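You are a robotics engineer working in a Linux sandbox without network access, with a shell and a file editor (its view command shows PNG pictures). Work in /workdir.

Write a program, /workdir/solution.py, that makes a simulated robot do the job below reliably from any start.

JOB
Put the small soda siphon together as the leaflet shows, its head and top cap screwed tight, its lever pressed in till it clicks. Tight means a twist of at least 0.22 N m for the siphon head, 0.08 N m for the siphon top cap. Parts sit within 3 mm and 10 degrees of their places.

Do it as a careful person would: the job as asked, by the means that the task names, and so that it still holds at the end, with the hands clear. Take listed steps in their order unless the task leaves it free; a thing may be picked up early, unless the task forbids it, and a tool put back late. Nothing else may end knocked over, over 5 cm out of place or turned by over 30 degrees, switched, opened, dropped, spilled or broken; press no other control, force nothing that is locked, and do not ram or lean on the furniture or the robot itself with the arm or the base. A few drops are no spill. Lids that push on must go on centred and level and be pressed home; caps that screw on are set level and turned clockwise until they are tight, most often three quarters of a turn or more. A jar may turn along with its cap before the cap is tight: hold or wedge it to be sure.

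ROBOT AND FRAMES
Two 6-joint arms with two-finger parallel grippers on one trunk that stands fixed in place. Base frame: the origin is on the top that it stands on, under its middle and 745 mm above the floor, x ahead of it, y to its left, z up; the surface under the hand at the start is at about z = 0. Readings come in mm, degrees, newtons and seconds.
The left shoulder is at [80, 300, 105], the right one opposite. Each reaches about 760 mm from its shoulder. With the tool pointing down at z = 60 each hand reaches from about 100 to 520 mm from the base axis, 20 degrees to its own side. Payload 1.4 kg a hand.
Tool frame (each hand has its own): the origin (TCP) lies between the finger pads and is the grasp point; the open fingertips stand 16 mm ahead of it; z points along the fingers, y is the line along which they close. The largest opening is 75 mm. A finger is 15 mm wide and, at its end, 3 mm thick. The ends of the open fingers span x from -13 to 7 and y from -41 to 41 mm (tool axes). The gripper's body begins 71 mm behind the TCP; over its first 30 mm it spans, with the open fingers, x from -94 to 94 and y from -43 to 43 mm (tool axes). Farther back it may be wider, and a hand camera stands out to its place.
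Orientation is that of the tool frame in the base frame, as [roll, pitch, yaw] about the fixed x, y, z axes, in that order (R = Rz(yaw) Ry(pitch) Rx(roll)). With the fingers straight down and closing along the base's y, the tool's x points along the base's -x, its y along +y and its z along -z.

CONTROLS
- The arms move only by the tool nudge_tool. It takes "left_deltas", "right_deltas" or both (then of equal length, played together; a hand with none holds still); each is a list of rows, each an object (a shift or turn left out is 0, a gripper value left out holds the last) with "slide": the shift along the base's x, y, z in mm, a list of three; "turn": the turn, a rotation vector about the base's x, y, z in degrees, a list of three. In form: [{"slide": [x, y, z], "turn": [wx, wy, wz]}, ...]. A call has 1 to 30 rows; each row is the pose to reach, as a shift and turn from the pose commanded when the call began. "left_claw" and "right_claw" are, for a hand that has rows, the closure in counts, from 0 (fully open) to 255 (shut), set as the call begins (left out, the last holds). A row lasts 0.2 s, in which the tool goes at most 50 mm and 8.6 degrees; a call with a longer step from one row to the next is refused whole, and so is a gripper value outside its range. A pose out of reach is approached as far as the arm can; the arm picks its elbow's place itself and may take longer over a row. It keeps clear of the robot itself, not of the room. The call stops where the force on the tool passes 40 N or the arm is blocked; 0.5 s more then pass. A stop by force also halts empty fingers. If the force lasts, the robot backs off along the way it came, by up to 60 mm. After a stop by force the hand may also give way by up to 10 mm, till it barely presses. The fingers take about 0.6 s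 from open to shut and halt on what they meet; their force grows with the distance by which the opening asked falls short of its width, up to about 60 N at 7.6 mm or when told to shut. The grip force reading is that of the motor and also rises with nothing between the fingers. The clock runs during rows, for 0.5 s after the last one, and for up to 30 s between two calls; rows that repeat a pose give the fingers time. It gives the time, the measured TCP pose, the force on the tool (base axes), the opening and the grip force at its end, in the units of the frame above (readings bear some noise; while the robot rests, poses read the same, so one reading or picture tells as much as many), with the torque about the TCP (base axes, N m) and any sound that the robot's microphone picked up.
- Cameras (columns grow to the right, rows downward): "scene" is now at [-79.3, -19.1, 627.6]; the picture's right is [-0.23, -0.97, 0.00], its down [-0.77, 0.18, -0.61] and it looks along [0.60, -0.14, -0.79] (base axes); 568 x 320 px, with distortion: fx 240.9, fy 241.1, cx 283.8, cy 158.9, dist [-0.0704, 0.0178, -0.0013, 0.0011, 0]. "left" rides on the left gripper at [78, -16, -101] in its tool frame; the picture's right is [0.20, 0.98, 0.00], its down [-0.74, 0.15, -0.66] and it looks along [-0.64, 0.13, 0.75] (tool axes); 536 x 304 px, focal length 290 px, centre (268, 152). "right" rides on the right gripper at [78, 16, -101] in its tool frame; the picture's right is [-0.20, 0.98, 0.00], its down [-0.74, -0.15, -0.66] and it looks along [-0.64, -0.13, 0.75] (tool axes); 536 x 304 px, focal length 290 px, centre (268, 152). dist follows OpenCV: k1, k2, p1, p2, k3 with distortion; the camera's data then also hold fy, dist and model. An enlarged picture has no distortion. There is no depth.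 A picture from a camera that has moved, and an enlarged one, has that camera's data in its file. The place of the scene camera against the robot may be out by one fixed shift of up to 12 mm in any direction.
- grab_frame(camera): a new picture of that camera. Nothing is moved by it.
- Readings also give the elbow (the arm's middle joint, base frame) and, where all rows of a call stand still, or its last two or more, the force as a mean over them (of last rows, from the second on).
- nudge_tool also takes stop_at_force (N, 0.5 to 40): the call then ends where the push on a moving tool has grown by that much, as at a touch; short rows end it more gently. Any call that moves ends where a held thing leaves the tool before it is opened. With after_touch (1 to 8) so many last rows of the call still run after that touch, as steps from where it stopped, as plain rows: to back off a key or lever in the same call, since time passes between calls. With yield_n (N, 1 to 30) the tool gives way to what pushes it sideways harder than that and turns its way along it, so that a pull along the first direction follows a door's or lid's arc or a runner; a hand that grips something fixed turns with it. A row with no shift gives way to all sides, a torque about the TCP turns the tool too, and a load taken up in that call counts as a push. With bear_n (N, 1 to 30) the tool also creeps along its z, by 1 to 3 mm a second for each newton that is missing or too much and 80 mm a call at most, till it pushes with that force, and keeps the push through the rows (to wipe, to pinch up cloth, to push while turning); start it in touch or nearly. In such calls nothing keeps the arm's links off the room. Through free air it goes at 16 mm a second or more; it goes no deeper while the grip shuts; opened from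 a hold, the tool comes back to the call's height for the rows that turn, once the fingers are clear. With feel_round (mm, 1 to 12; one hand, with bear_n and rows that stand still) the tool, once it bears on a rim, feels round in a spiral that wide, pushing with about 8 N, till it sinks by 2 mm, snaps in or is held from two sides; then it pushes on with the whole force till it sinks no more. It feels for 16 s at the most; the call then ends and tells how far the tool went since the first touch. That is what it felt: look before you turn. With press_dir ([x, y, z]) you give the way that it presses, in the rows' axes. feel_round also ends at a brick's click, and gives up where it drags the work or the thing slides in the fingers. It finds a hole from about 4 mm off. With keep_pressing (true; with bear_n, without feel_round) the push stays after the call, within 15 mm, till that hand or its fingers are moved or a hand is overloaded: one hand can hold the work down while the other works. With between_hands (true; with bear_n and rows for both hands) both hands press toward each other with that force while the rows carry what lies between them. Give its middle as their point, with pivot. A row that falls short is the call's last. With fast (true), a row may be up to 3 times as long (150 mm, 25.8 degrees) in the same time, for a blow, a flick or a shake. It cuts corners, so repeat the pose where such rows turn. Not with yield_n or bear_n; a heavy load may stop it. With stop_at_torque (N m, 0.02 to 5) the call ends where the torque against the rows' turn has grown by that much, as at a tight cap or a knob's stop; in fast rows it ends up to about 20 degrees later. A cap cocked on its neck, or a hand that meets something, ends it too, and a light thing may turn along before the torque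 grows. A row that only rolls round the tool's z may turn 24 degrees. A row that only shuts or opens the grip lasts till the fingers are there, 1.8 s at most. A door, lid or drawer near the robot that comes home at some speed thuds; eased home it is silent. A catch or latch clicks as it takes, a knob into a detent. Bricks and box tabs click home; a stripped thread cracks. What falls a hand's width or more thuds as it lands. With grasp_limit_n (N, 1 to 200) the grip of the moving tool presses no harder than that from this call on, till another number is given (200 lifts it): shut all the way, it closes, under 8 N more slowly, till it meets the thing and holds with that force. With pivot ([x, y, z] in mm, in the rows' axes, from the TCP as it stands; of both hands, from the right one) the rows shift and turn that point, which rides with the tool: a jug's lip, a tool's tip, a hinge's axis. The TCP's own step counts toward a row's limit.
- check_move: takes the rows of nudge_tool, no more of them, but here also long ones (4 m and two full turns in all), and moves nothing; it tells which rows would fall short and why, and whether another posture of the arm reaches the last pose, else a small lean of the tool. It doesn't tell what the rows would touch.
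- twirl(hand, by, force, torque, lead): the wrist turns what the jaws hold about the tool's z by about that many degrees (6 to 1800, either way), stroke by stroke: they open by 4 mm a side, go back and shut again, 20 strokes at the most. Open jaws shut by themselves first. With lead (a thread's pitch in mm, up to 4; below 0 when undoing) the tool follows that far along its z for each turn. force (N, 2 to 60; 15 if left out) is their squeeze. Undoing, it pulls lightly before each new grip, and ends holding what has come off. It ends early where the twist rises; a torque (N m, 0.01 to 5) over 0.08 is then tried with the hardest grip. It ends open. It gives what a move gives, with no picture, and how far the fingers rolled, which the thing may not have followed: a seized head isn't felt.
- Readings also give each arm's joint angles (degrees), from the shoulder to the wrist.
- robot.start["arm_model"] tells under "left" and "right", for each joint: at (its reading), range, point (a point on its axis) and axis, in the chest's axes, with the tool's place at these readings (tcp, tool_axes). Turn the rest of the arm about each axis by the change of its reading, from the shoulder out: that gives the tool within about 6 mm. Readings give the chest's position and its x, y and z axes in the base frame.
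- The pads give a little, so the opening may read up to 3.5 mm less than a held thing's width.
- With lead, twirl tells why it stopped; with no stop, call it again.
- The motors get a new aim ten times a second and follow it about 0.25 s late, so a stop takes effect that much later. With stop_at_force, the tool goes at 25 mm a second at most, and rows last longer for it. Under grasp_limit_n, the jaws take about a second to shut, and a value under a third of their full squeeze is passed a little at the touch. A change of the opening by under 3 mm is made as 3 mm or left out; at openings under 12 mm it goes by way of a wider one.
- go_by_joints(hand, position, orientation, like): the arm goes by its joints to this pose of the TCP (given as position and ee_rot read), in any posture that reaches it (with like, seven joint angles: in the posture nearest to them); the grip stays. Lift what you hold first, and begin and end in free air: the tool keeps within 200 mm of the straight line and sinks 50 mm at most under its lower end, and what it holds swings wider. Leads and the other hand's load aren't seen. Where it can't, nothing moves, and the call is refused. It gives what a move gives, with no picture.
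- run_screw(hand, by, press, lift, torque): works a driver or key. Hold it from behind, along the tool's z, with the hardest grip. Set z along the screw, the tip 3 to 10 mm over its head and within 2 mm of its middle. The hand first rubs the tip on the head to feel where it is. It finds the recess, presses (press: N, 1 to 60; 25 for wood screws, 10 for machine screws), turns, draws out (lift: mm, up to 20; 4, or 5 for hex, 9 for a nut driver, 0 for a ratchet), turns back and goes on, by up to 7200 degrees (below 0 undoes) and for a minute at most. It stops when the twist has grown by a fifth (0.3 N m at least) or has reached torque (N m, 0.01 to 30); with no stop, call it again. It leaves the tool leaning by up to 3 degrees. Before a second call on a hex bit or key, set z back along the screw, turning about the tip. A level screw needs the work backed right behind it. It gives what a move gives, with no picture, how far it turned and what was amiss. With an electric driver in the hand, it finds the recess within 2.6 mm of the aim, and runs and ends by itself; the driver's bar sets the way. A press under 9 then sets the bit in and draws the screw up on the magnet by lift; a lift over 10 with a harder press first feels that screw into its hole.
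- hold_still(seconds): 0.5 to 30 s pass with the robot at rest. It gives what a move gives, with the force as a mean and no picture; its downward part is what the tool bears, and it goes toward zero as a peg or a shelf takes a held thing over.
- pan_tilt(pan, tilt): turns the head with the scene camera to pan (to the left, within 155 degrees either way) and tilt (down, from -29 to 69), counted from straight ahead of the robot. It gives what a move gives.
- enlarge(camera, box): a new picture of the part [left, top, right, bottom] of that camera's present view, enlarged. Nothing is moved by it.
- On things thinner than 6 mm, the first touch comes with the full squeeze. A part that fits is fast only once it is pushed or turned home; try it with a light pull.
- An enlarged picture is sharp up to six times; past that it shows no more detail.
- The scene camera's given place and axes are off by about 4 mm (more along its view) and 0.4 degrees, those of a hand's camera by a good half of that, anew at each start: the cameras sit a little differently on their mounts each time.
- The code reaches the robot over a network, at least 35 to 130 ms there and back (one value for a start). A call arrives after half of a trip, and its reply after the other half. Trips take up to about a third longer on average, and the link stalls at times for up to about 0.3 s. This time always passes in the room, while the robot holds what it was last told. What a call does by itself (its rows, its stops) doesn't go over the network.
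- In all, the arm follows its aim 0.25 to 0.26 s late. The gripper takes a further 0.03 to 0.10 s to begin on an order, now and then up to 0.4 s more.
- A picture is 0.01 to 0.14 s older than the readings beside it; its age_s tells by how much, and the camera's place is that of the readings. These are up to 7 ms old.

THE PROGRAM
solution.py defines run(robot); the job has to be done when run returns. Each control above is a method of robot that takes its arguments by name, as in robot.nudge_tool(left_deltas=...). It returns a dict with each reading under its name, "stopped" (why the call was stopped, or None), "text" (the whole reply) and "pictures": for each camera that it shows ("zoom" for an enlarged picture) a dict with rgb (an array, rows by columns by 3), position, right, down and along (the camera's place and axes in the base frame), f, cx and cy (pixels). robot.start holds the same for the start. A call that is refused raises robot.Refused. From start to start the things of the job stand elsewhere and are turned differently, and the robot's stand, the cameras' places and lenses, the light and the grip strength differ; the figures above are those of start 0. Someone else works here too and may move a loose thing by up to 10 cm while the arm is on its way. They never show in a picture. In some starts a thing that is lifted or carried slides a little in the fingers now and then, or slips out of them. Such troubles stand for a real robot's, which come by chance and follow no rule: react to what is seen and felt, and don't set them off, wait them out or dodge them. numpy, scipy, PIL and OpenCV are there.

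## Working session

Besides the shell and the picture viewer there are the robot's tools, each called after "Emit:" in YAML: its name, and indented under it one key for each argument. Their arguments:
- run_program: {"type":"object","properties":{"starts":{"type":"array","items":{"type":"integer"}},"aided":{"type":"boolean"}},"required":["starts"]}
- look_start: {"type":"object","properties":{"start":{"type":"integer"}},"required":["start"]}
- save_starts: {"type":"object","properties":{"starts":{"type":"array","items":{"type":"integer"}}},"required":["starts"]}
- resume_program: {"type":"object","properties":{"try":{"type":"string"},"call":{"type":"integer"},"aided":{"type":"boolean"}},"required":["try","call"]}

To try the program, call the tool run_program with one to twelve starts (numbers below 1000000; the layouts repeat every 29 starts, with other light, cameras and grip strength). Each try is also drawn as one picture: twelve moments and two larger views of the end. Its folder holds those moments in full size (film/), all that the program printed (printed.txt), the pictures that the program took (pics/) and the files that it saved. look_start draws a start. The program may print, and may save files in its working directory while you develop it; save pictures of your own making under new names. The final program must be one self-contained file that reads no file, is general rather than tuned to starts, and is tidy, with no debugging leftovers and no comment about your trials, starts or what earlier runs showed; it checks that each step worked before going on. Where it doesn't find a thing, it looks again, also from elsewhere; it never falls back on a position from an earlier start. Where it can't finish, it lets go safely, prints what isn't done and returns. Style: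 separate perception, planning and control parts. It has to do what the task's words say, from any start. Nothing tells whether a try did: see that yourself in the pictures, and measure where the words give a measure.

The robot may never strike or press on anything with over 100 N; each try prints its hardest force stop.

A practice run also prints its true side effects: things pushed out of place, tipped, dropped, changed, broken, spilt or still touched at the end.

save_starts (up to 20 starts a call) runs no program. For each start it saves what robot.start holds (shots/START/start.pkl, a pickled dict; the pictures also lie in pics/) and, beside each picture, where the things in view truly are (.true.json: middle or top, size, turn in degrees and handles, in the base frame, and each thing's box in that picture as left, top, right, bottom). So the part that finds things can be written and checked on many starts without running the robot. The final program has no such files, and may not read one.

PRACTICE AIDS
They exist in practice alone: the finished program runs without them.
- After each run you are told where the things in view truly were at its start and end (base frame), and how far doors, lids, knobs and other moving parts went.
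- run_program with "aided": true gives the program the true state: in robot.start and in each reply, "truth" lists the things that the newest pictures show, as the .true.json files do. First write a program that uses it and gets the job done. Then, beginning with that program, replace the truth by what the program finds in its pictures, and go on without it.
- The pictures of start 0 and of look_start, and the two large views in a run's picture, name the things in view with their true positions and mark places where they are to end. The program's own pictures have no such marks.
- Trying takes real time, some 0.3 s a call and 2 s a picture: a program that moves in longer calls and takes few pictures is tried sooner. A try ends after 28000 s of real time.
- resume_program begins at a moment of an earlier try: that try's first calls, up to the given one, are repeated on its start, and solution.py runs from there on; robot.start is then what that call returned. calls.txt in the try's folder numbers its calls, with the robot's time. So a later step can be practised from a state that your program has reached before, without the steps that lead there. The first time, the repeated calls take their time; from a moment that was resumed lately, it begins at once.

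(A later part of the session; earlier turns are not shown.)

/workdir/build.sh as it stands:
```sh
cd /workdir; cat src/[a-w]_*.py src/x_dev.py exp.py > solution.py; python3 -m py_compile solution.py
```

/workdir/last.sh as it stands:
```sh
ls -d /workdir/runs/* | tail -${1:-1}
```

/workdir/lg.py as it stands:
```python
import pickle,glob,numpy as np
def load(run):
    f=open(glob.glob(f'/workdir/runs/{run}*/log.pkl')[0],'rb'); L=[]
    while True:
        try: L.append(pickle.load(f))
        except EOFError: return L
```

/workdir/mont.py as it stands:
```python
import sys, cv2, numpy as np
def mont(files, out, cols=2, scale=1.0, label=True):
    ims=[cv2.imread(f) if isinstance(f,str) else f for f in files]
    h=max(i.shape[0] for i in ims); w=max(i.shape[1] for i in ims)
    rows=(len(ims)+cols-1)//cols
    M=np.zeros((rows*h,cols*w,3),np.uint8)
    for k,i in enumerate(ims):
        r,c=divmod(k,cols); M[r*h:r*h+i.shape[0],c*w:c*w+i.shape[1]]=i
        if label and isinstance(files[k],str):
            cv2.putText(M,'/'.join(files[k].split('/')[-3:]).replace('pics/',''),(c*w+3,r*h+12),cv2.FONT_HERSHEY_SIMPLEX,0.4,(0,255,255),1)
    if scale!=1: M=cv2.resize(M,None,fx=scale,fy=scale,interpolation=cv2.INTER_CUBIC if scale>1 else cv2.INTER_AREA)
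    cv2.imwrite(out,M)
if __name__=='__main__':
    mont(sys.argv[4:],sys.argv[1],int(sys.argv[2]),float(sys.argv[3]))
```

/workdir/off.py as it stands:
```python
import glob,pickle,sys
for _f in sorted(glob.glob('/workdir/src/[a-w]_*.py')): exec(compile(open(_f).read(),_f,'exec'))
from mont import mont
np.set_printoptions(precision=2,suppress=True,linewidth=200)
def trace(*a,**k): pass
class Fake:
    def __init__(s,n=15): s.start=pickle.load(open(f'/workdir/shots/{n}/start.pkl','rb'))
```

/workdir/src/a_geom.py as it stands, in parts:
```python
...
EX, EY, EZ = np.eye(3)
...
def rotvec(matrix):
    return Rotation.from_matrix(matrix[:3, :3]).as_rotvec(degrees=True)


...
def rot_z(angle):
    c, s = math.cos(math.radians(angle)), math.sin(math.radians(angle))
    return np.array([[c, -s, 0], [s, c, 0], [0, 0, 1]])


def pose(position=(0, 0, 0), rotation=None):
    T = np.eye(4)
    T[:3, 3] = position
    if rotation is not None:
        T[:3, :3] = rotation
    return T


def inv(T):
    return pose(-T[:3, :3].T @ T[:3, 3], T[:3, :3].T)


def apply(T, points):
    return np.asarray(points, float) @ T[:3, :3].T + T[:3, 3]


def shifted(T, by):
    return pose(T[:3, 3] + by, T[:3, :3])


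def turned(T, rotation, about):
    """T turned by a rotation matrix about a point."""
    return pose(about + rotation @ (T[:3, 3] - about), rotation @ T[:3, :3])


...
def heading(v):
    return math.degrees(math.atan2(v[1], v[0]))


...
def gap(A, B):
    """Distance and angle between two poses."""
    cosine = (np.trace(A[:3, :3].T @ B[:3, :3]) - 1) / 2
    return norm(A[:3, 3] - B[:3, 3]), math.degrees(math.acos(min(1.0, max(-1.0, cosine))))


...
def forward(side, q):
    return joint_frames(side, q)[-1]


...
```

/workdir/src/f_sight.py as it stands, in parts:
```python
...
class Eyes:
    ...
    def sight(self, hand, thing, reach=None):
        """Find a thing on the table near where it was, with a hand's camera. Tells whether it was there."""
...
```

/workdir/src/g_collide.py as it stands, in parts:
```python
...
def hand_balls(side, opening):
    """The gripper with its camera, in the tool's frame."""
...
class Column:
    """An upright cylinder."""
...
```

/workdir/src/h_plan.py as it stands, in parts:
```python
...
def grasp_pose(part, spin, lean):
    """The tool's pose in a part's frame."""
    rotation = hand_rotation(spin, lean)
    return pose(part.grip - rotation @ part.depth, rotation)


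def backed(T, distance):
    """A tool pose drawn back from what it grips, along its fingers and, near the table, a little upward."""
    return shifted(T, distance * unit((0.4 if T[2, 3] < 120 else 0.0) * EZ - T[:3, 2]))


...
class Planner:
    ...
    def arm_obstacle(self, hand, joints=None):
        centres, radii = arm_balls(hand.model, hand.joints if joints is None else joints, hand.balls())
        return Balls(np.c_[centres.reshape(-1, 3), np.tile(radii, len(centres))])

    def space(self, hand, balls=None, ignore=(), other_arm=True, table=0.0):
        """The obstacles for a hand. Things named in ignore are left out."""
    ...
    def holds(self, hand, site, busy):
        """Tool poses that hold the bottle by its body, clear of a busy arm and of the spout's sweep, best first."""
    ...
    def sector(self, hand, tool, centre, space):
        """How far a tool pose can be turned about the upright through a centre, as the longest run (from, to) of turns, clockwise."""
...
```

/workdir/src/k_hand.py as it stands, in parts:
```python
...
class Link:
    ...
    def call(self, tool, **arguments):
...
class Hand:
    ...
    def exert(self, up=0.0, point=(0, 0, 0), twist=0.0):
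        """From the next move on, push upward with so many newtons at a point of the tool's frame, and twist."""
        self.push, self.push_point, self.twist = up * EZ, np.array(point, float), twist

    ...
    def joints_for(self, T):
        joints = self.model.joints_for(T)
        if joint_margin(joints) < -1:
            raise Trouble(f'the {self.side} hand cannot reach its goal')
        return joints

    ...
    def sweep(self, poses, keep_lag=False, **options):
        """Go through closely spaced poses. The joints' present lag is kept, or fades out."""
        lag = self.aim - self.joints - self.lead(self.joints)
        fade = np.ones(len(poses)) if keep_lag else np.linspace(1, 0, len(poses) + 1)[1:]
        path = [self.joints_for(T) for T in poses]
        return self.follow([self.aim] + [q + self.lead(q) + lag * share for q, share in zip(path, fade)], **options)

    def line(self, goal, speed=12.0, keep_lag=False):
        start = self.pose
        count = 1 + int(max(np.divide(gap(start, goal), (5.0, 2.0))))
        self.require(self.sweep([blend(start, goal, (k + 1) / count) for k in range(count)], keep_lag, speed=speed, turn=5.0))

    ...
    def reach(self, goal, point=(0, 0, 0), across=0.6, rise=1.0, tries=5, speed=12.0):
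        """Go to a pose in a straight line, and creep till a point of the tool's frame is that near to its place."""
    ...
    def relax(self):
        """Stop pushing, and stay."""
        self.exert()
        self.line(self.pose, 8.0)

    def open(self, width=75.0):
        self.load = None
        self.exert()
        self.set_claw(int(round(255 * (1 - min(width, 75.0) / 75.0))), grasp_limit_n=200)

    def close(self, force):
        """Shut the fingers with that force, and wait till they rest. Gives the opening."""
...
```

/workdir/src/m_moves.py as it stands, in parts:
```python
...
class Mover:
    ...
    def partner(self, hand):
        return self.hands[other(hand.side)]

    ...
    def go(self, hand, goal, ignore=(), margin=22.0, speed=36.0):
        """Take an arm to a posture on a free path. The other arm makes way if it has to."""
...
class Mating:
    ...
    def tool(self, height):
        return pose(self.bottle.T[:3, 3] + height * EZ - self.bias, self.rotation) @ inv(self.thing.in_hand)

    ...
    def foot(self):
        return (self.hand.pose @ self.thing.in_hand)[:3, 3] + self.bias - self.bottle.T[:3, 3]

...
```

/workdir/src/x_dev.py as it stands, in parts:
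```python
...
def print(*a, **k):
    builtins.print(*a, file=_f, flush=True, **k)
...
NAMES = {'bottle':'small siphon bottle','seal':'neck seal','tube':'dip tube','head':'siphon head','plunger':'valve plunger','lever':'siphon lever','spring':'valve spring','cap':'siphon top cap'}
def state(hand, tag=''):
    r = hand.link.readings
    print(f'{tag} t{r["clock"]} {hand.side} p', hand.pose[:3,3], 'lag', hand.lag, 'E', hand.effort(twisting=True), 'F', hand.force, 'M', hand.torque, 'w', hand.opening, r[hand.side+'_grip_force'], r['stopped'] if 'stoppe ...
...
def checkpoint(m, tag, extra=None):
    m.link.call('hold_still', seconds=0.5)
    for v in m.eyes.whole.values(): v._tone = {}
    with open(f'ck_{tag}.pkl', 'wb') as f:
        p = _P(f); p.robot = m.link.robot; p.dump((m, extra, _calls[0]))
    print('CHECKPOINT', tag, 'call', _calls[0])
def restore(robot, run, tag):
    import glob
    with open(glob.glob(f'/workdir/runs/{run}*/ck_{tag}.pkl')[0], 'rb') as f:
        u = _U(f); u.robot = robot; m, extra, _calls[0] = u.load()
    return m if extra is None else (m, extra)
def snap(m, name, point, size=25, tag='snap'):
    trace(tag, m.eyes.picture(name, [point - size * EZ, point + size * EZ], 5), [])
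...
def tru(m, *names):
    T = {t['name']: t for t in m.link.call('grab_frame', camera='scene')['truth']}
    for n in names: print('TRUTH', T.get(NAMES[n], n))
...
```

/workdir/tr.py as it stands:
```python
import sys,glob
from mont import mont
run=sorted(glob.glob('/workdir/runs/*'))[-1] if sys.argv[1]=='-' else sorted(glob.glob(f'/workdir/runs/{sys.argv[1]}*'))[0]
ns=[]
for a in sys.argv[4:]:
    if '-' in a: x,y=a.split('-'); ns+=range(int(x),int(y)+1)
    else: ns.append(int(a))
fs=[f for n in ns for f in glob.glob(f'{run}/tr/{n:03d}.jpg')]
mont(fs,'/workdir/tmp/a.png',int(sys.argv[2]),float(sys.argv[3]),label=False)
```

View /workdir/tmp/a.png

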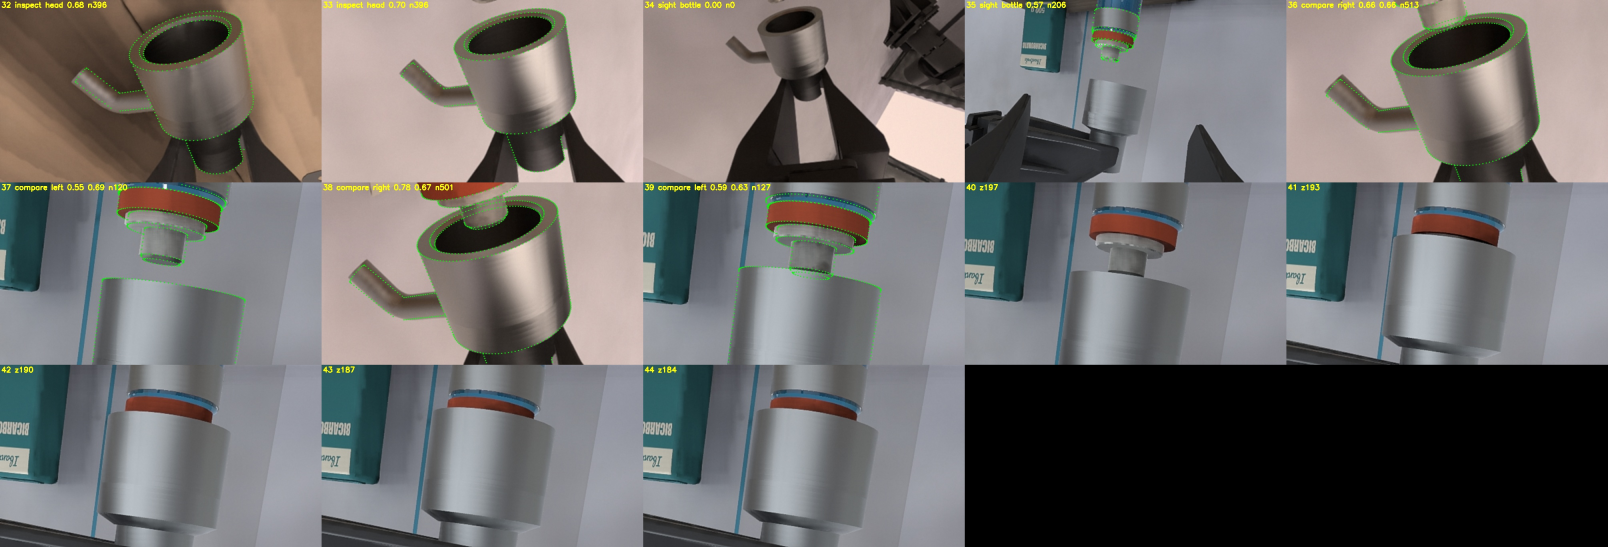

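```bash
cd /workdir && cat > exp.py <<'EOF'
def run(robot):
    m,M=restore(robot,'018','c'); w=m.world; b=w.bottle; h=M.hand; o=m.partner(h); P=b.T[:3,3]+EZ*185
    for z in (182,180,178,176,174,171,168,165,162):
        h.line(M.tool(z),speed=3); state(h,f'z{z}'); print('   foot',M.foot)
    snap(m,o.side,P,24); tru(m,'head','bottle')
    for F in (2,4,7,10):
        h.exert(-F,M.thing.in_hand[:3,3]); h.line(M.tool(M.foot[2]),speed=5); state(h,f'F{F}'); print('   foot',M.foot)
    snap(m,o.side,P,24); tru(m,'head','bottle')
    h.relax(); state(h,'relaxed')
    checkpoint(m,'d',M)
    h.open(45); snap(m,o.side,P,24); tru(m,'head','bottle')
EOF
sh build.sh
```

```text
(no output)
```

Emit:
resume_program:
  try: "018_start15"
  call: 181
  aided: true

```text
start 15: the program crashed; ended at 203 s after 15 calls; force stops 0; side effects: ss head is still touched; picture: runs/019_start15/film.png
truly, at the start (base frame, mm): small siphon bottle middle [478.0, -17.0, 93.0], turned -20.0 degrees; neck seal middle [219.0, 100.0, 6.0], turned -179.0 degrees; dip tube middle [407.0, 160.0, 100.0], turned -113.0 degrees; valve plunger middle [174.0, -135.0, 19.0], turned 61.0 degrees; siphon head middle [132.0, 83.0, 15.0], turned 166.0 degrees; siphon lever middle [349.0, -91.0, 7.0], turned 28.0 degrees; siphon top cap middle [517.0, -291.0, 14.0], turned -64.0 degrees; tube stand middle [407.0, 160.0, 25.0], turned -113.0 degrees; siphon leaflet middle [599.0, 345.0, 133.0], turned -90.0 degrees; bicarbonate box middle [655.0, -570.0, 85.0], turned -100.0 degrees
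truly, at the end (base frame, mm): small siphon bottle middle [300.0, -16.0, 93.0], turned -16.0 degrees; dip tube middle [300.0, -17.0, 113.0], turned -135.0 degrees; valve plunger middle [174.0, -135.0, 19.0], turned 61.0 degrees; siphon head middle [318.0, -22.0, 211.0], turned 162.0 degrees; siphon lever middle [349.0, -91.0, 7.0], turned 28.0 degrees; tube stand middle [407.0, 160.0, 25.0], turned -113.0 degrees
Traceback (most recent call last):
  File "solution.py", line 1803, in run
    h.exert(-F,M.thing.in_hand[:3,3]); h.line(M.tool(M.foot[2]),speed=5); state(h,f'F{F}'); print('   foot',M.foot)
                                       ~~~~~~^^^^^^^^^^^^^^^^^^^^^^^^^^^
  File "solution.py", line 1493, in line
    self.require(self.sweep([blend(start, goal, (k + 1) / count) for k in range(count)], keep_lag, speed=speed, turn=5.0))
    ~~~~~~~~~~~~^^^^^^^^^^^^^^^^^^^^^^^^^^^^^^^^^^^^^^^^^^^^^^^^^^^^^^^^^^^^^^^^^^^^^^^^^^^^^^^^^^^^^^^^^^^^^^^^^^^^^^^^^^
  File "solution.py", line 1471, in require
    raise Trouble(f'the {self.side} hand was stopped: {stopped}')
<run_path>.Trouble: the right hand was stopped: stopped in row 9 (right hand): the arm was blocked; the commanded pose is now the measured one
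```

```bash
cd /workdir && cat $(sh last.sh)/out.txt | cut -c1-210; python3 - <<'EOF'
from off import *
from lg import load
for l in load('019')[-4:]:
    print(l['stopped'], len(l['aims']), l['aims'][-1]-l['q'], [gap(forward('right',a),forward('right',l['q'])) for a in l['aims'][-4:]])
EOF
python3 tr.py - 2 0.8 1
```

```text
z182 t185.5 right p [291.73 -27.46 232.19] lag [-0.01 -0.04  3.82] E [1.56 0.32 0.49 0.25] F [-0.7 -1.3  4. ] M [-0.03  0.07  0.03] w 25.2 40.4 None {}
   foot [  0.6   -0.01 185.87]
z180 t186.5 right p [291.56 -27.53 227.62] lag [ 0.1  -0.36  1.21] E [0.92 0.78 0.73 0.1 ] F [-0.1  0.7  0.4] M [ 0.05 -0.07  0.02] w 25.2 40.7 None {}
   foot [  0.27  -0.45 181.23]
z178 t187.6 right p [291.85 -27.57 227.4 ] lag [ 0.01 -0.08  3.02] E [1.24 0.56 0.61 0.18] F [-0.4 -2.   4. ] M [-0.21  0.16 -0.04] w 25.2 40.9 None {}
   foot [  0.7   -0.3  181.05]
z176 t188.5 right p [292.06 -27.39 227.39] lag [0.23 0.1  5.03] E [1.14 0.31 0.51 0.2 ] F [-0.1 -0.5  2.3] M [-0.15  0.07 -0.05] w 25.2 40.4 None {}
   foot [  1.08   0.09 181.09]
z174 t189.5 right p [291.97 -27.35 227.27] lag [ 0.44 -0.12  6.93] E [1.2  0.87 0.28 0.14] F [0.1 0.1 1.8] M [-0.17  0.09 -0.04] w 25.2 39.5 None {}
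   foot [  1.21   0.34 181.03]
z171 t190.7 right p [292.21 -27.38 227.05] lag [0.46 0.05 9.74] E [ 1.53  0.77 -0.02  0.2 ] F [-0.4 -0.5  2.7] M [-0.18  0.09 -0.02] w 25.2 41.0 None {}
   foot [  1.73   0.67 180.89]
z168 t191.8 right p [292.58 -27.15 227.03] lag [ 0.79  0.32 12.75] E [ 1.11  0.48 -0.17  0.18] F [-2.2 -1.1  2. ] M [-0.17  0.07 -0.06] w 25.2 40.4 None {}
   foot [  2.41   1.16 180.95]
z165 t193.0 right p [293.09 -26.5  227.  ] lag [ 1.51  0.79 15.77] E [-0.32 -1.01 -0.5   0.16] F [-3.1 -3.3  0.7] M [-0.19  0.08 -0.06] w 25.2 40.5 None {}
   foot [  3.27   2.21 181.03]
z162 t194.2 right p [292.32 -26.87 226.48] lag [ 0.93  0.26 18.27] E [ 1.49  1.41 -0.74  0.11] F [-1.2 -0.4  1.9] M [-0.16  0.09 -0.05] w 24.9 40.7 None {}
   foot [  2.71   2.09 180.59]
  # 1 snap
TRUTH {'name': 'siphon head', 'centre': [320.0, -22.0, 211.0], 'size': [79.0, 40.0, 59.0], 'yaw': 161.0, 'tilt': 1, 'foot_top_z': [181.0, 241.0]}
TRUTH {'name': 'small siphon bottle', 'centre': [300.0, -16.0, 93.0], 'size': [66.0, 66.0, 185.0], 'yaw': -17.0, 'tilt': 1, 'foot_top_z': [0.0, 186.0]}
F2 t195.7 right p [290.97 -27.03 226.42] lag [ 0.09 -0.35 -0.58] E [-0.87  0.83 -2.24 -0.22] F [-0.4 -0.2 -0.3] M [ 0.09 -0.25  0.  ] w 24.9 40.6 None {}
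   foot [ -0.18  -0.02 180.03]
F4 t197.5 right p [291.23 -26.93 225.74] lag [-0.71  0.65 -0.7 ] E [-0.92  0.24 -3.99 -0.13] F [-0.8 -1.9 -0.3] M [ 0.19 -0.13  0.02] w 24.9 40.7 None {}
   foot [  0.09  -0.18 179.32]
F7 t199.7 right p [290.5  -26.84 224.14] lag [-0.41 -0.15 -1.49] E [-0.85  1.47 -7.11 -0.32] F [-0.3 -1.   7.4] M [-0.01 -0.12  0.  ] w 24.9 40.4 None {}
   foot [ -0.74  -0.18 177.7 ]
None 4 [0.06 0.5  0.49 3.17 0.11 0.27] [(12.189852331306124, 0.6156517109152615), (15.619507767826088, 1.4644759374377516), (19.074313906100503, 3.3566793344384136), (20.55584996432247, 4.174507079803328)]
None 6 [-0.26  0.97  1.42  5.61 -0.1   0.4 ] [(30.715457051197845, 5.9839234061670314), (35.51163858961936, 6.885451049371755), (39.70397389677402, 7.674996839185671), (41.499370772915164, 8.013524891616195)]
None 8 [0.05 1.8  2.39 9.77 0.31 0.28] [(60.8268567788058, 11.852828871753617), (65.74360794223846, 12.79145584887644), (70.03902152663142, 13.612896060281999), (71.87792885066979, 13.964976200353487)]
stopped in row 9 (right hand): the arm was blocked; the commanded pose is now the measured one 9 [-0.19  2.62  3.42 15.04  0.12  0.26] [(97.40644801221, 19.257146167806432), (101.72574308517984, 20.07066157207851), (105.49845920147082, 20.78252673907), (107.11339562783019, 21.087622035919175)]
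```

View /workdir/tmp/a.png

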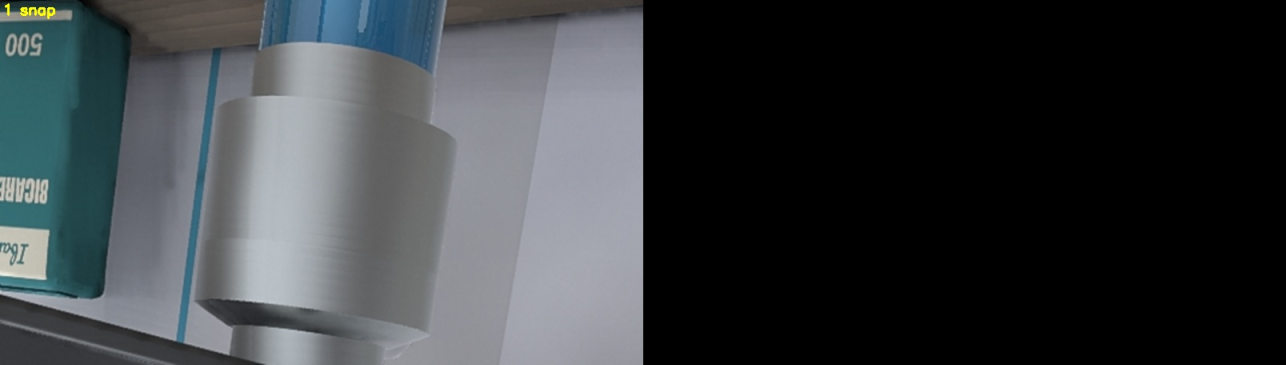

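```bash
cd /workdir && cat >> src/x_dev.py <<'EOF'
def hold(m, o, busy):
    b=m.world.bottle
    H=m.planner.holds(o,b.T[:3,3],busy); print('holds',[(round(a),round(heading(T[:3,2]))) for a,T in H])
    G=inv(b.T)@H[0][1]; o.open(75)
    m.go(o,o.joints_for(shifted(b.T@G,-55*(b.T@G)[:3,2]+8*EZ)))
    m.eyes.sight(o,b); o.reach(b.T@G,speed=8,across=.5); state(o,'holder there'); print(o.close(40)); o.relax(); state(o,'holding')
def tz(m,name):
    T = {t['name']: t for t in m.link.call('grab_frame', camera='scene')['truth']}
    t=T.get(NAMES[name]); bb=T.get(NAMES['bottle']); print('      T',t and (t['centre'],t['yaw'],t['tilt'],t['foot_top_z']),bb and (bb['centre'],bb['yaw'],bb['tilt']))
def arc(h,T0,c,a0,a1,pitch=0,**o):
    n=int(abs(a1-a0)/2)+1
    return h.sweep([shifted(turned(T0,rot_z(a),c),EZ*pitch*a/360) for a in np.linspace(a0,a1,n+1)[1:]],**o)
def spin_of(h,T0): return rotvec(h.pose[:3,:3]@T0[:3,:3].T)[2]
EOF
cat > exp.py <<'EOF'
def run(robot):
    m,M=restore(robot,'018','c'); w=m.world; b=w.bottle; h=M.hand; o=m.partner(h); P=b.T[:3,3]+EZ*185
    h.line(M.tool(178),speed=3); h.exert(-1.5,M.thing.in_hand[:3,3]); h.line(M.tool(M.foot[2]),speed=5); state(h,'down'); print('   foot',M.foot)
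    c=(h.pose@M.thing.in_hand)[:3,3]; T0=h.pose
    sp=m.planner.space(h,hand_balls(h.side,34),('bottle','head'),other_arm=False); sp.obstacles.append((Column(c,35,135),0))
    a,z=m.planner.sector(h,T0,c,sp); print('sector',a,z,heading(T0[:3,2]))
    G=grasp_pose(M.part,heading(T0[:3,2]),45); T1=pose(c)@G
    a1,z1=m.planner.sector(h,T1,c,sp); print('sector45',a1,z1)
    busy=m.planner.arm_obstacle(h,np.array([h.joints_for(turned(T0,rot_z(t),c)) for t in range(0,z-1,-15)]+[h.joints_for(turned(T1,rot_z(t),c)) for t in range(a1-15,z1,-15)]))
    hold(m,o,busy); tz(m,'head'); snap(m,o.side,P,24)
    sp.obstacles.append((m.planner.arm_obstacle(o),4)); a,z=m.planner.sector(h,T0,c,sp); print('sector',a,z,m.planner.sector(h,T1,c,sp))
    checkpoint(m,'e',(M,c,T0,T1))
    for t in range(0,z,-15):
        print(arc(h,T0,c,t,max(t-15,z),turn=3)); state(h,f'turn {max(t-15,z)} {spin_of(h,T0):.1f}'); print('   foot',M.foot); tz(m,'head')
    snap(m,o.side,P,24)
    checkpoint(m,'f',(M,c,T0,T1))
EOF
sh build.sh
```

```text
(no output)
```

Emit:
resume_program:
  try: "018_start15"
  call: 181
  aided: true

```text
start 15: the program ran to its end; ended at 208 s after 23 calls; force stops 0; side effects: ss bottle is still touched; ss head is still touched; picture: runs/020_start15/film.png
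truly, at the start (base frame, mm): small siphon bottle middle [478.0, -17.0, 93.0], turned -20.0 degrees; neck seal middle [219.0, 100.0, 6.0], turned -179.0 degrees; dip tube middle [407.0, 160.0, 100.0], turned -113.0 degrees; valve plunger middle [174.0, -135.0, 19.0], turned 61.0 degrees; siphon head middle [132.0, 83.0, 15.0], turned 166.0 degrees; siphon lever middle [349.0, -91.0, 7.0], turned 28.0 degrees; siphon top cap middle [517.0, -291.0, 14.0], turned -64.0 degrees; tube stand middle [407.0, 160.0, 25.0], turned -113.0 degrees; siphon leaflet middle [599.0, 345.0, 133.0], turned -90.0 degrees; bicarbonate box middle [655.0, -570.0, 85.0], turned -100.0 degrees
truly, at the end (base frame, mm): small siphon bottle middle [300.0, -18.0, 93.0], turned -17.0 degrees; neck seal middle [300.0, -19.0, 185.0], turned 162.0 degrees; siphon head middle [306.0, -37.0, 210.0], turned 108.0 degrees; siphon top cap middle [517.0, -291.0, 14.0], turned -64.0 degrees; tube stand middle [407.0, 160.0, 25.0], turned -113.0 degrees
```

```bash
cd /workdir && cat $(sh last.sh)/out.txt | cut -c1-210; python3 tr.py - 3 0.6 1-4
```

```text
down t187.1 right p [291.2  -27.6  227.09] lag [ 0.25 -0.86 -8.06] E [-1.91  0.53 -0.87 -0.36] F [-0.6  1.2 -1.8] M [ 0.11 -0.21 -0.02] w 25.2 40.7 None {}
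   foot [ -0.69  -1.52 180.52]
sector 55 -55 49.9883247322749
sector45 60 -60
holds [(32, -90), (26, -80), (25, -100), (17, -70), (12, -60), (8, -50)]
  # 1 sight bottle 0.57 n201 [297.23  -9.98  -3.4 ] axis [ 0.23 -0.46]
holder there t194.6 left p [300.25  -7.89 113.27] lag [-0.97  0.5  -0.9 ] E [ 2.95 -1.28 -1.35 -0.54] F [-1.6  2.1  1.1] M [ 0.02  0.09 -0.05] w 75.0 0.2 None {}
63.8
holding t197.8 left p [300.12  -7.76 112.04] lag [-0.1  -0.12 -0.1 ] E [-0.04  0.43  0.15 -0.02] F [-0.4  1.8  1.4] M [0.03 0.02 0.01] w 63.8 32.3 None {}
      T ([319.0, -24.0, 211.0], 160.0, 0, [181.0, 240.0]) ([300.0, -17.0, 93.0], -17.0, 0)
  # 2 snap
sector 55 -55 (np.int64(60), np.int64(-60))
CHECKPOINT e call 194
None
turn -15 -14.6 t201.0 right p [289.95 -25.63 226.71] lag [-0.73  1.11 -0.39] E [-0.53 -0.81 -1.3  -0.04] F [-0.1 -1.3  1.9] M [-0.02 -0.06  0.06] w 25.2 40.4 None {}
   foot [ -3.27  -2.69 180.13]
      T ([315.0, -29.0, 211.0], 146.0, 0, [181.0, 240.0]) ([299.0, -18.0, 93.0], -17.0, 0)
None
turn -30 -29.7 t203.0 right p [288.77 -23.58 226.29] lag [-1.2   1.59 -0.8 ] E [ 0.83 -0.36 -2.06  0.08] F [ 1.2 -1.6  1.6] M [-0.02 -0.04  0.09] w 25.2 40.5 None {}
   foot [ -3.58  -1.98 179.74]
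      T ([312.0, -33.0, 211.0], 131.0, 0, [181.0, 240.0]) ([299.0, -18.0, 93.0], -17.0, 0)
None
turn -45 -44.2 t205.1 right p [289.24 -21.54 226.01] lag [-0.27  1.78 -1.13] E [-1.04 -1.21 -1.26  0.01] F [-0.4 -2.9 -0.8] M [ 0.08 -0.06  0.13] w 24.9 40.3 None {}
   foot [ -2.92  -1.54 179.44]
      T ([309.0, -36.0, 210.0], 117.0, 0, [181.0, 240.0]) ([300.0, -18.0, 93.0], -17.0, 0)
None
turn -55 -54.3 t206.9 right p [290.07 -19.74 225.59] lag [ 0.27  2.62 -1.54] E [-0.45  0.47 -2.67 -0.2 ] F [0.7 1.  2.7] M [0.1  0.14 0.09] w 24.9 40.7 None {}
   foot [ -2.03  -1.12 179.03]
      T ([306.0, -37.0, 210.0], 108.0, 0, [181.0, 240.0]) ([300.0, -18.0, 93.0], -17.0, 0)
  # 3 snap
CHECKPOINT f call 204
```

View /workdir/runs/020_start15/film.png

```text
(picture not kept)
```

View /workdir/tmp/a.png

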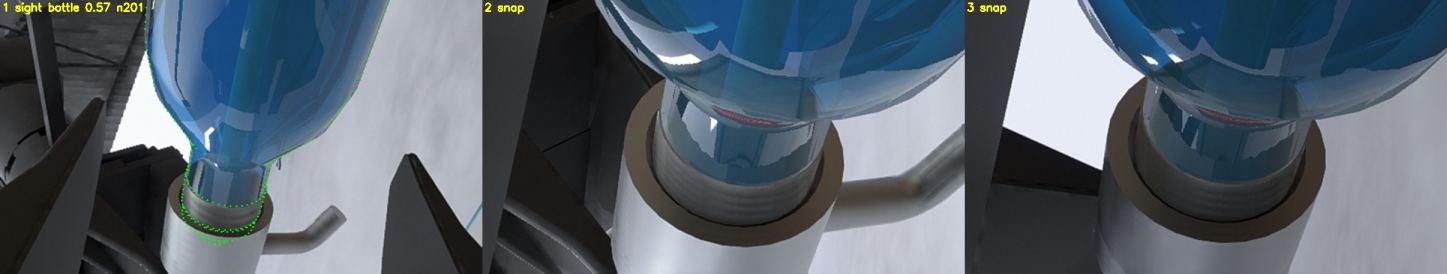

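```bash
cd /workdir && cat > exp.py <<'EOF'
def run(robot):
    m,(M,c,T0,T1)=restore(robot,'020','f'); w=m.world; b=w.bottle; h=M.hand; o=m.partner(h); P=b.T[:3,3]+EZ*185
    H=h.pose@M.thing.in_hand; c=H[:3,3]-M.bias*0; c[2]=181
    h.relax(); h.open(45); tz(m,'head')
    b.T[:2,3]=c[:2]; b.landmark=None; w.fitted['head']=inv(b.T)@pose(c,rot_z(heading(H[:3,0])))
    h.line(backed(h.pose,25))
    def tool(yaw): return pose(b.T[:3,3]+EZ*w.fitted['head'][2,3])@grasp_pose(M.part,yaw,45)
    y0=heading(T1[:3,2])
    h.line(backed(tool(y0-50),20),speed=15); m.eyes.sight(h,b,6); h.line(tool(y0-50))
    now=y0-50; done=False
    for k in range(9):
        c=b.T[:3,3]; arc(h,tool(now),c,0,y0+55-now,turn=7); m.eyes.sight(h,b,4); now=y0+55
        h.reach(tool(now)); print('close',h.close(40)); T=h.pose; c=apply(T,M.part.depth); h.exert(-1.5,M.part.depth)
        if k>=2: checkpoint(m,f'g{k}',(M,y0))
        for t in range(0,-110,-22):
            print(arc(h,T,c,t,t-22,pitch=2.5,turn=3)); state(h,f'turn {t-22} {spin_of(h,T):.1f}')
            if spin_of(h,T)-(t-22)>3: done=True; break
        tz(m,'head')
        if done: break
        now+=spin_of(h,T); w.fitted['head']=pose((0,0,spin_of(h,T)/360*2.5),rot_z(spin_of(h,T)))@w.fitted['head']
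        h.relax(); h.open(40)
    h.relax(); h.open(40); snap(m,o.side,P,24); tz(m,'head')
    checkpoint(m,'h',(M,y0))
EOF
sh build.sh
```

```text
(no output)
```

Emit:
resume_program:
  try: "020_start15"
  call: 204
  aided: true

```text
start 15: the program ran to its end; ended at 442 s after 156 calls; force stops 0; side effects: ss bottle is still touched; picture: runs/021_start15/film.png
truly, at the start (base frame, mm): small siphon bottle middle [478.0, -17.0, 93.0], turned -20.0 degrees; neck seal middle [219.0, 100.0, 6.0], turned -179.0 degrees; dip tube middle [407.0, 160.0, 100.0], turned -113.0 degrees; valve plunger middle [174.0, -135.0, 19.0], turned 61.0 degrees; siphon head middle [132.0, 83.0, 15.0], turned 166.0 degrees; siphon lever middle [349.0, -91.0, 7.0], turned 28.0 degrees; siphon top cap middle [517.0, -291.0, 14.0], turned -64.0 degrees; tube stand middle [407.0, 160.0, 25.0], turned -113.0 degrees; siphon leaflet middle [599.0, 345.0, 133.0], turned -90.0 degrees; bicarbonate box middle [655.0, -570.0, 85.0], turned -100.0 degrees
truly, at the end (base frame, mm): small siphon bottle middle [300.0, -18.0, 93.0], turned -16.0 degrees; neck seal middle [300.0, -19.0, 185.0], turned 162.0 degrees; valve plunger middle [174.0, -135.0, 19.0], turned 61.0 degrees; siphon head middle [317.0, -8.0, 202.0], turned -148.0 degrees; siphon lever middle [349.0, -91.0, 7.0], turned 28.0 degrees; siphon top cap middle [517.0, -291.0, 14.0], turned -64.0 degrees; tube stand middle [407.0, 160.0, 25.0], turned -113.0 degrees
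```

```bash
cd /workdir && cat $(sh last.sh)/out.txt | cut -c1-190 | grep -v "^None" | sed 's/right p//; s/lag \[[^]]*\]//'; python3 tr.py - 4 0.48 1-12
```

```text
      T ([306.0, -37.0, 210.0], 108.0, 0, [181.0, 240.0]) ([300.0, -18.0, 93.0], -17.0, 0)
  # 1 sight bottle 0.58 n332 [295.81 -23.63  -1.34] axis [1.25 0.73]
  # 2 sight bottle 0.64 n323 [299.63 -17.55   0.3 ] axis [ 0.54 -0.75]
close 25.5
turn -22 -21.6 t230.0  [299.94 -26.5  233.77]  E [ 0.21 -0.2  -1.28 -0.08] F [1.5 0.6 2.5] M [ 0.04 -0.02  0.03] w 25.5 32.7 None {}
turn -44 -43.7 t232.4  [297.35 -25.61 233.8 ]  E [ 0.18 -0.23 -1.32 -0.04] F [2.9 2.  4.5] M [-0.15  0.02  0.07] w 25.5 32.6 None {}
turn -66 -65.1 t234.8  [295.   -23.92 233.64]  E [-0.28 -0.45 -1.46 -0.16] F [ 0.2 -1.   1.7] M [-0.1   0.02  0.06] w 25.5 32.4 None {}
turn -88 -87.0 t237.2  [293.91 -21.47 233.51]  E [-0.28 -0.38 -1.4  -0.21] F [-0.1 -1.9  0.4] M [-0.13  0.03  0.09] w 25.5 32.3 None {}
turn -110 -109.1 t239.5  [293.77 -18.77 233.37]  E [-0.43 -0.55 -1.42 -0.26] F [ 0.4 -1.2 -0.3] M [-0.1  -0.01  0.08] w 25.5 32.2 None {}
      T ([281.0, -18.0, 210.0], 1.0, 0, [180.0, 239.0]) ([300.0, -18.0, 93.0], -16.0, 0)
  # 3 sight bottle 0.62 n385 [299.94 -18.18   0.45] axis [ 0.29 -0.64]
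close 25.2
turn -22 -21.5 t252.0  [300.42 -25.74 234.11]  E [ 0.2  -0.08 -1.39 -0.1 ] F [2.4 1.  3. ] M [0.01 0.03 0.08] w 25.2 32.1 None {}
turn -44 -43.5 t254.4  [298.3  -24.98 234.11]  E [ 0.1  -0.18 -1.48 -0.1 ] F [1.7 0.4 3.8] M [-0.11  0.05  0.06] w 25.2 32.1 None {}
turn -66 -65.7 t256.9  [296.39 -23.71 233.9 ]  E [ 0.04 -0.16 -1.5  -0.05] F [1.3 4.6 5.6] M [-0.03  0.   -0.03] w 25.2 31.9 None {}
turn -88 -87.5 t259.2  [295.46 -21.74 233.78]  E [-0.19 -0.25 -1.39 -0.14] F [-2.7 -6.3  0.2] M [ 0.03 -0.17  0.16] w 25.2 31.9 None {}
turn -110 -109.6 t261.6  [294.5  -18.9  233.61]  E [ 0.24 -0.28 -1.44 -0.09] F [-0.8 -2.7 -0.2] M [-0.01 -0.11  0.08] w 25.2 32.1 None {}
      T ([306.0, 0.0, 209.0], -109.0, 0, [179.0, 238.0]) ([300.0, -18.0, 93.0], -16.0, 0)
  # 4 sight bottle 0.67 n358 [300.82 -19.44  -0.53] axis [ 0.01 -0.21]
close 25.5
CHECKPOINT g2 call 249
turn -22 -21.5 t278.4  [300.19 -27.74 233.04]  E [ 0.23  0.29 -1.54 -0.13] F [1.6 1.1 3.1] M [-0.08 -0.07  0.09] w 25.5 32.1 None {}
turn -44 -43.1 t280.8  [297.06 -26.76 232.81]  E [ 0.15  0.01 -1.6  -0.19] F [2.1 1.6 2.9] M [-0.13  0.    0.1 ] w 25.5 31.9 None {}
turn -66 -64.8 t283.1  [294.26 -24.66 232.85]  E [ 0.02 -0.17 -1.65 -0.2 ] F [ 0.2 -1.3  1. ] M [-0.09 -0.03  0.09] w 25.2 32.1 None {}
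turn -88 -87.2 t285.5  [293.61 -22.2  232.51]  E [-0.   -0.34 -1.56 -0.14] F [-0.8 -2.3  0.1] M [-0.03 -0.2   0.08] w 25.2 32.7 None {}
turn -110 -108.8 t287.9  [293.07 -19.15 232.65]  E [-0.22 -0.58 -1.53 -0.31] F [ 0.4 -1.4  0.5] M [-0.14 -0.07  0.07] w 25.2 31.8 None {}
      T ([316.0, -30.0, 208.0], 144.0, 0, [178.0, 237.0]) ([300.0, -18.0, 93.0], -16.0, 0)
  # 5 sight bottle 0.61 n377 [300.65 -19.44  -0.28] axis [ 0.1  -0.14]
close 25.5
CHECKPOINT g3 call 267
turn -22 -21.2 t304.8  [300.65 -27.34 231.71]  E [ 0.26  0.85 -1.7  -0.24] F [2.5 0.8 3.4] M [-0.09 -0.09  0.09] w 25.5 32.0 None {}
turn -44 -43.3 t307.2  [297.9  -25.85 231.35]  E [ 0.11  0.01 -1.47 -0.13] F [1.5 0.7 2.7] M [-0.07  0.04  0.07] w 25.5 32.5 None {}
turn -66 -65.2 t309.6  [294.98 -24.22 231.29]  E [-0.13 -0.21 -1.7  -0.13] F [-0.1 -0.4  1.2] M [-0.13 -0.04  0.07] w 25.5 32.6 None {}
turn -88 -86.8 t311.9  [294.47 -21.71 231.14]  E [-0.21 -0.28 -1.42 -0.25] F [-0.3 -1.4 -0.5] M [-0.07 -0.11  0.03] w 25.5 32.4 None {}
turn -110 -109.3 t314.3  [294.01 -19.04 230.87]  E [ 0.01 -0.35 -1.65 -0.16] F [-0.5 -2.6  0.6] M [-0.03 -0.14  0.06] w 25.5 32.9 None {}
      T ([285.0, -30.0, 207.0], 35.0, 0, [177.0, 236.0]) ([300.0, -18.0, 93.0], -16.0, 0)
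  # 6 sight bottle 0.55 n386 [300.73 -19.69  -0.26] axis [ 0.04 -0.24]
close 25.2
CHECKPOINT g4 call 282
turn -22 -21.4 t328.5  [300.05 -26.84 231.74]  E [ 0.23  0.55 -1.65 -0.18] F [ 1.7 -0.5  2.6] M [ 0.05 -0.06  0.03] w 25.2 32.2 None {}
turn -44 -43.4 t330.9  [297.2  -25.45 231.57]  E [ 0.18  0.11 -1.46 -0.11] F [ 0.9 -0.4  3.2] M [ 0.08 -0.1   0.08] w 25.2 31.5 None {}
turn -66 -65.0 t333.2  [294.69 -24.04 231.31]  E [-0.16 -0.18 -1.59 -0.19] F [ 0.  -0.3  1.4] M [-0.08  0.    0.08] w 25.2 32.2 None {}
turn -88 -87.1 t335.6  [293.64 -21.74 231.06]  E [-0.49 -0.34 -1.62 -0.21] F [-1.  -2.3  0. ] M [ 0.03 -0.13  0.09] w 25.2 32.5 None {}
turn -110 -109.4 t338.0  [293.58 -18.87 230.88]  E [-0.23 -0.38 -1.58 -0.17] F [-0.4 -0.9 -1. ] M [-0.06 -0.05  0.07] w 25.2 32.3 None {}
      T ([295.0, 0.0, 206.0], -74.0, 0, [176.0, 235.0]) ([300.0, -18.0, 93.0], -16.0, 0)
  # 7 sight bottle 0.66 n350 [300.71 -20.32  -0.69] axis [ 0. -0.]
close 25.5
CHECKPOINT g5 call 298
turn -22 -21.4 t353.3  [299.6  -26.84 230.21]  E [ 0.19  0.37 -1.36 -0.16] F [1.4 0.8 3. ] M [-0.08 -0.08  0.09] w 25.5 32.1 None {}
turn -44 -43.5 t355.7  [297.03 -25.65 229.92]  E [ 0.09 -0.08 -1.29 -0.08] F [2.  0.4 2.5] M [-0.07 -0.02  0.08] w 25.5 31.5 None {}
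turn -66 -65.2 t358.0  [294.72 -24.03 229.83]  E [-0.07 -0.28 -1.46 -0.14] F [-0.5 -0.6  0.6] M [-0.15  0.02  0.05] w 25.5 32.7 None {}
turn -88 -87.3 t360.4  [293.99 -21.61 229.57]  E [-0.11 -0.35 -1.27 -0.15] F [-1.3 -5.4 -0.3] M [ 0.03 -0.2   0.13] w 25.5 32.2 None {}
turn -110 -109.5 t362.8  [292.83 -18.14 229.27]  E [ 0.32 -0.42 -1.64 -0.07] F [-0.5 -2.1  0.4] M [-0.04  0.12  0.07] w 25.5 32.5 None {}
      T ([319.0, -19.0, 205.0], 178.0, 0, [175.0, 234.0]) ([300.0, -18.0, 93.0], -16.0, 0)
  # 8 sight bottle 0.65 n400 [301.5  -19.91  -0.53] axis [-0.24 -0.12]
close 25.2
CHECKPOINT g6 call 311
turn -22 -21.4 t375.0  [299.39 -25.4  230.06]  E [ 0.19  0.12 -1.55 -0.17] F [-1.  -3.4  0.1] M [ 0.07 -0.07  0.13] w 25.2 36.4 None {}
turn -44 -43.7 t377.4  [297.12 -24.4  229.84]  E [ 0.01 -0.31 -1.31 -0.05] F [-1.  -4.8 -0.8] M [0.08 0.04 0.15] w 24.9 35.2 None {}
turn -66 -65.5 t379.7  [295.3  -22.77 229.74]  E [-0.38 -0.44 -1.31 -0.11] F [-0.5 -1.  -0.2] M [ 0.16 -0.03  0.09] w 24.9 34.9 None {}
turn -88 -87.3 t382.1  [293.57 -20.54 229.57]  E [-0.46 -0.4  -1.46 -0.15] F [-0.4 -1.6 -0.1] M [-0.08  0.06  0.05] w 24.9 35.6 None {}
turn -110 -109.6 t384.5  [293.5  -18.26 229.6 ]  E [-0.13 -0.38 -1.2  -0.15] F [-0.8 -2.5 -0.1] M [-0.01  0.03  0.04] w 24.9 35.4 None {}
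      T ([293.0, -36.0, 204.0], 69.0, 0, [174.0, 233.0]) ([300.0, -18.0, 93.0], -16.0, 0)
  # 9 sight bottle 0.63 n334 [300.56 -20.53  -0.72] axis [-0.07 -0.11]
close 25.5
CHECKPOINT g7 call 329
turn -22 -21.3 t401.2  [299.58 -27.46 228.73]  E [ 0.25  0.69 -1.43 -0.2 ] F [1.3 0.6 3.5] M [ 0.04 -0.08  0.1 ] w 25.5 32.3 None {}
turn -44 -43.6 t403.6  [296.49 -25.98 228.58]  E [ 0.08 -0.19 -1.38 -0.04] F [1.9 2.1 5.3] M [ 0.03 -0.02  0.07] w 25.5 32.4 None {}
turn -66 -65.0 t405.9  [294.79 -24.66 228.18]  E [-0.29 -0.27 -1.5  -0.18] F [-0.8 -0.5  0.6] M [-0.08 -0.06  0.11] w 25.5 32.2 None {}
turn -88 -87.0 t408.3  [293.25 -21.83 228.1 ]  E [-0.22 -0.22 -1.68 -0.19] F [ 0.2 -2.6  0.5] M [-0.06 -0.06  0.08] w 25.5 32.6 None {}
turn -110 -109.0 t410.7  [292.9  -19.07 227.82]  E [-0.12 -0.4  -1.61 -0.24] F [-0.3 -3.8  0.1] M [-0.08 -0.07  0.07] w 25.5 31.6 None {}
      T ([285.0, -6.0, 203.0], -39.0, 0, [174.0, 233.0]) ([300.0, -18.0, 93.0], -16.0, 0)
  # 10 sight bottle 0.68 n347 [300.93 -20.31  -0.58] axis [ 0.   -0.16]
close 25.5
CHECKPOINT g8 call 347
turn -22 -21.2 t427.4  [299.64 -26.67 229.89]  E [ 0.19  0.71 -1.5  -0.25] F [0.9 0.2 2.4] M [ 0.06 -0.11  0.08] w 25.5 32.5 None {}
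turn -44 -43.3 t429.7  [296.56 -25.38 229.82]  E [ 0.08  0.04 -1.4  -0.13] F [5.4 4.4 6.6] M [-0.34  0.02  0.17] w 25.5 32.4 None {}
turn -66 -64.9 t432.1  [294.46 -23.95 229.31]  E [-0.39 -0.23 -1.37 -0.22] F [ 0.7 -1.4  0.3] M [-0.1  -0.01  0.08] w 25.5 32.1 None {}
turn -88 -87.4 t434.5  [294.22 -21.94 229.24]  E [-0.25 -0.22 -1.1  -0.16] F [-0.4  0.7  2. ] M [-0.02 -0.15 -0.02] w 25.5 32.3 None {}
turn -110 -109.1 t436.8  [293.17 -18.79 229.05]  E [-0.65 -0.5  -1.25 -0.29] F [-0.9 -3.3  0.3] M [-0.03 -0.02  0.07] w 25.5 32.4 None {}
      T ([317.0, -8.0, 202.0], -148.0, 0, [173.0, 232.0]) ([300.0, -18.0, 93.0], -16.0, 0)
  # 11 snap
      T ([317.0, -8.0, 202.0], -148.0, 0, [173.0, 232.0]) ([300.0, -18.0, 93.0], -16.0, 0)
CHECKPOINT h call 360
```

View /workdir/tmp/a.png

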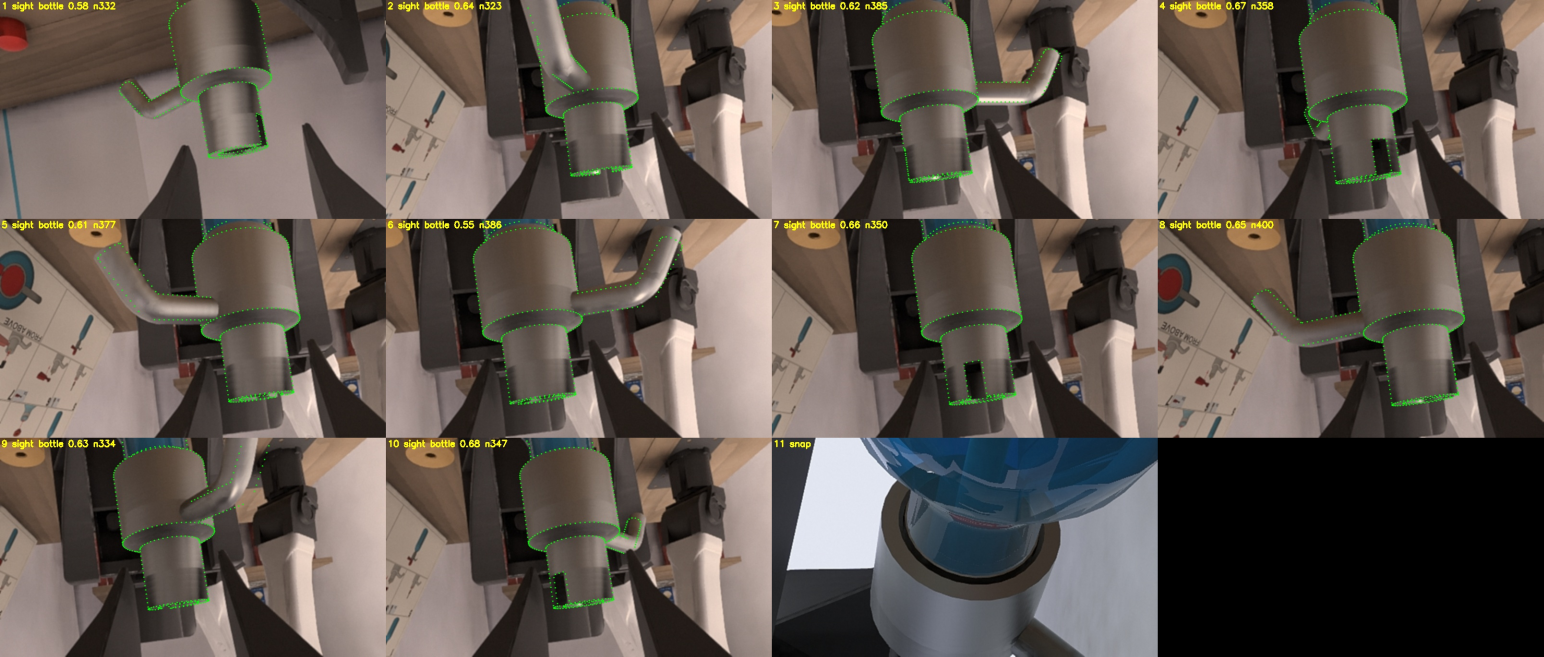

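```bash
cd /workdir && cat > exp.py <<'EOF'
def run(robot):
    m,(M,y0)=restore(robot,'021','h'); w=m.world; b=w.bottle; h=M.hand; o=m.partner(h); P=b.T[:3,3]+EZ*185
    w.fitted['head'][2,3]=173
    def tool(yaw): return pose(b.T[:3,3]+EZ*w.fitted['head'][2,3])@grasp_pose(M.part,yaw,45)
    now=y0-55; done=False
    for k in range(9,17):
        c=b.T[:3,3]; arc(h,tool(now),c,0,y0+55-now,turn=7); now=y0+55
        h.reach(tool(now)); print('close',h.close(50)); T=h.pose; c=apply(T,M.part.depth); h.exert(-1.5,M.part.depth)
        checkpoint(m,f'g{k}',(M,y0))
        for t in range(0,-110,-11):
            arc(h,T,c,t,t-11,pitch=3,turn=3); state(h,f'turn {t-11} {spin_of(h,T):.1f}')
            if spin_of(h,T)-(t-11)>3.5: done=True; break
        tz(m,'head')
        if done: break
        now+=spin_of(h,T); w.fitted['head']=pose((0,0,spin_of(h,T)/360*3),rot_z(spin_of(h,T)))@w.fitted['head']
        h.relax(); h.open(40)
    h.relax(); h.open(40); snap(m,o.side,P,24); tz(m,'head')
    checkpoint(m,'h',(M,y0))
EOF
sh build.sh
```

```text
(no output)
```

Emit:
resume_program:
  try: "021_start15"
  call: 360
  aided: true

```text
start 15: the program ran to its end; ended at 467 s after 19 calls; force stops 0; side effects: ss bottle is still touched; picture: runs/022_start15/film.png
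truly, at the start (base frame, mm): small siphon bottle middle [478.0, -17.0, 93.0], turned -20.0 degrees; neck seal middle [219.0, 100.0, 6.0], turned -179.0 degrees; dip tube middle [407.0, 160.0, 100.0], turned -113.0 degrees; valve plunger middle [174.0, -135.0, 19.0], turned 61.0 degrees; siphon head middle [132.0, 83.0, 15.0], turned 166.0 degrees; siphon lever middle [349.0, -91.0, 7.0], turned 28.0 degrees; siphon top cap middle [517.0, -291.0, 14.0], turned -64.0 degrees; tube stand middle [407.0, 160.0, 25.0], turned -113.0 degrees; siphon leaflet middle [599.0, 345.0, 133.0], turned -90.0 degrees; bicarbonate box middle [655.0, -570.0, 85.0], turned -100.0 degrees
truly, at the end (base frame, mm): small siphon bottle middle [298.0, -18.0, 93.0], turned -17.0 degrees; valve plunger middle [174.0, -135.0, 19.0], turned 61.0 degrees; siphon head middle [314.0, -29.0, 202.0], turned 147.0 degrees; siphon top cap middle [517.0, -291.0, 14.0], turned -64.0 degrees; tube stand middle [407.0, 160.0, 25.0], turned -113.0 degrees
```

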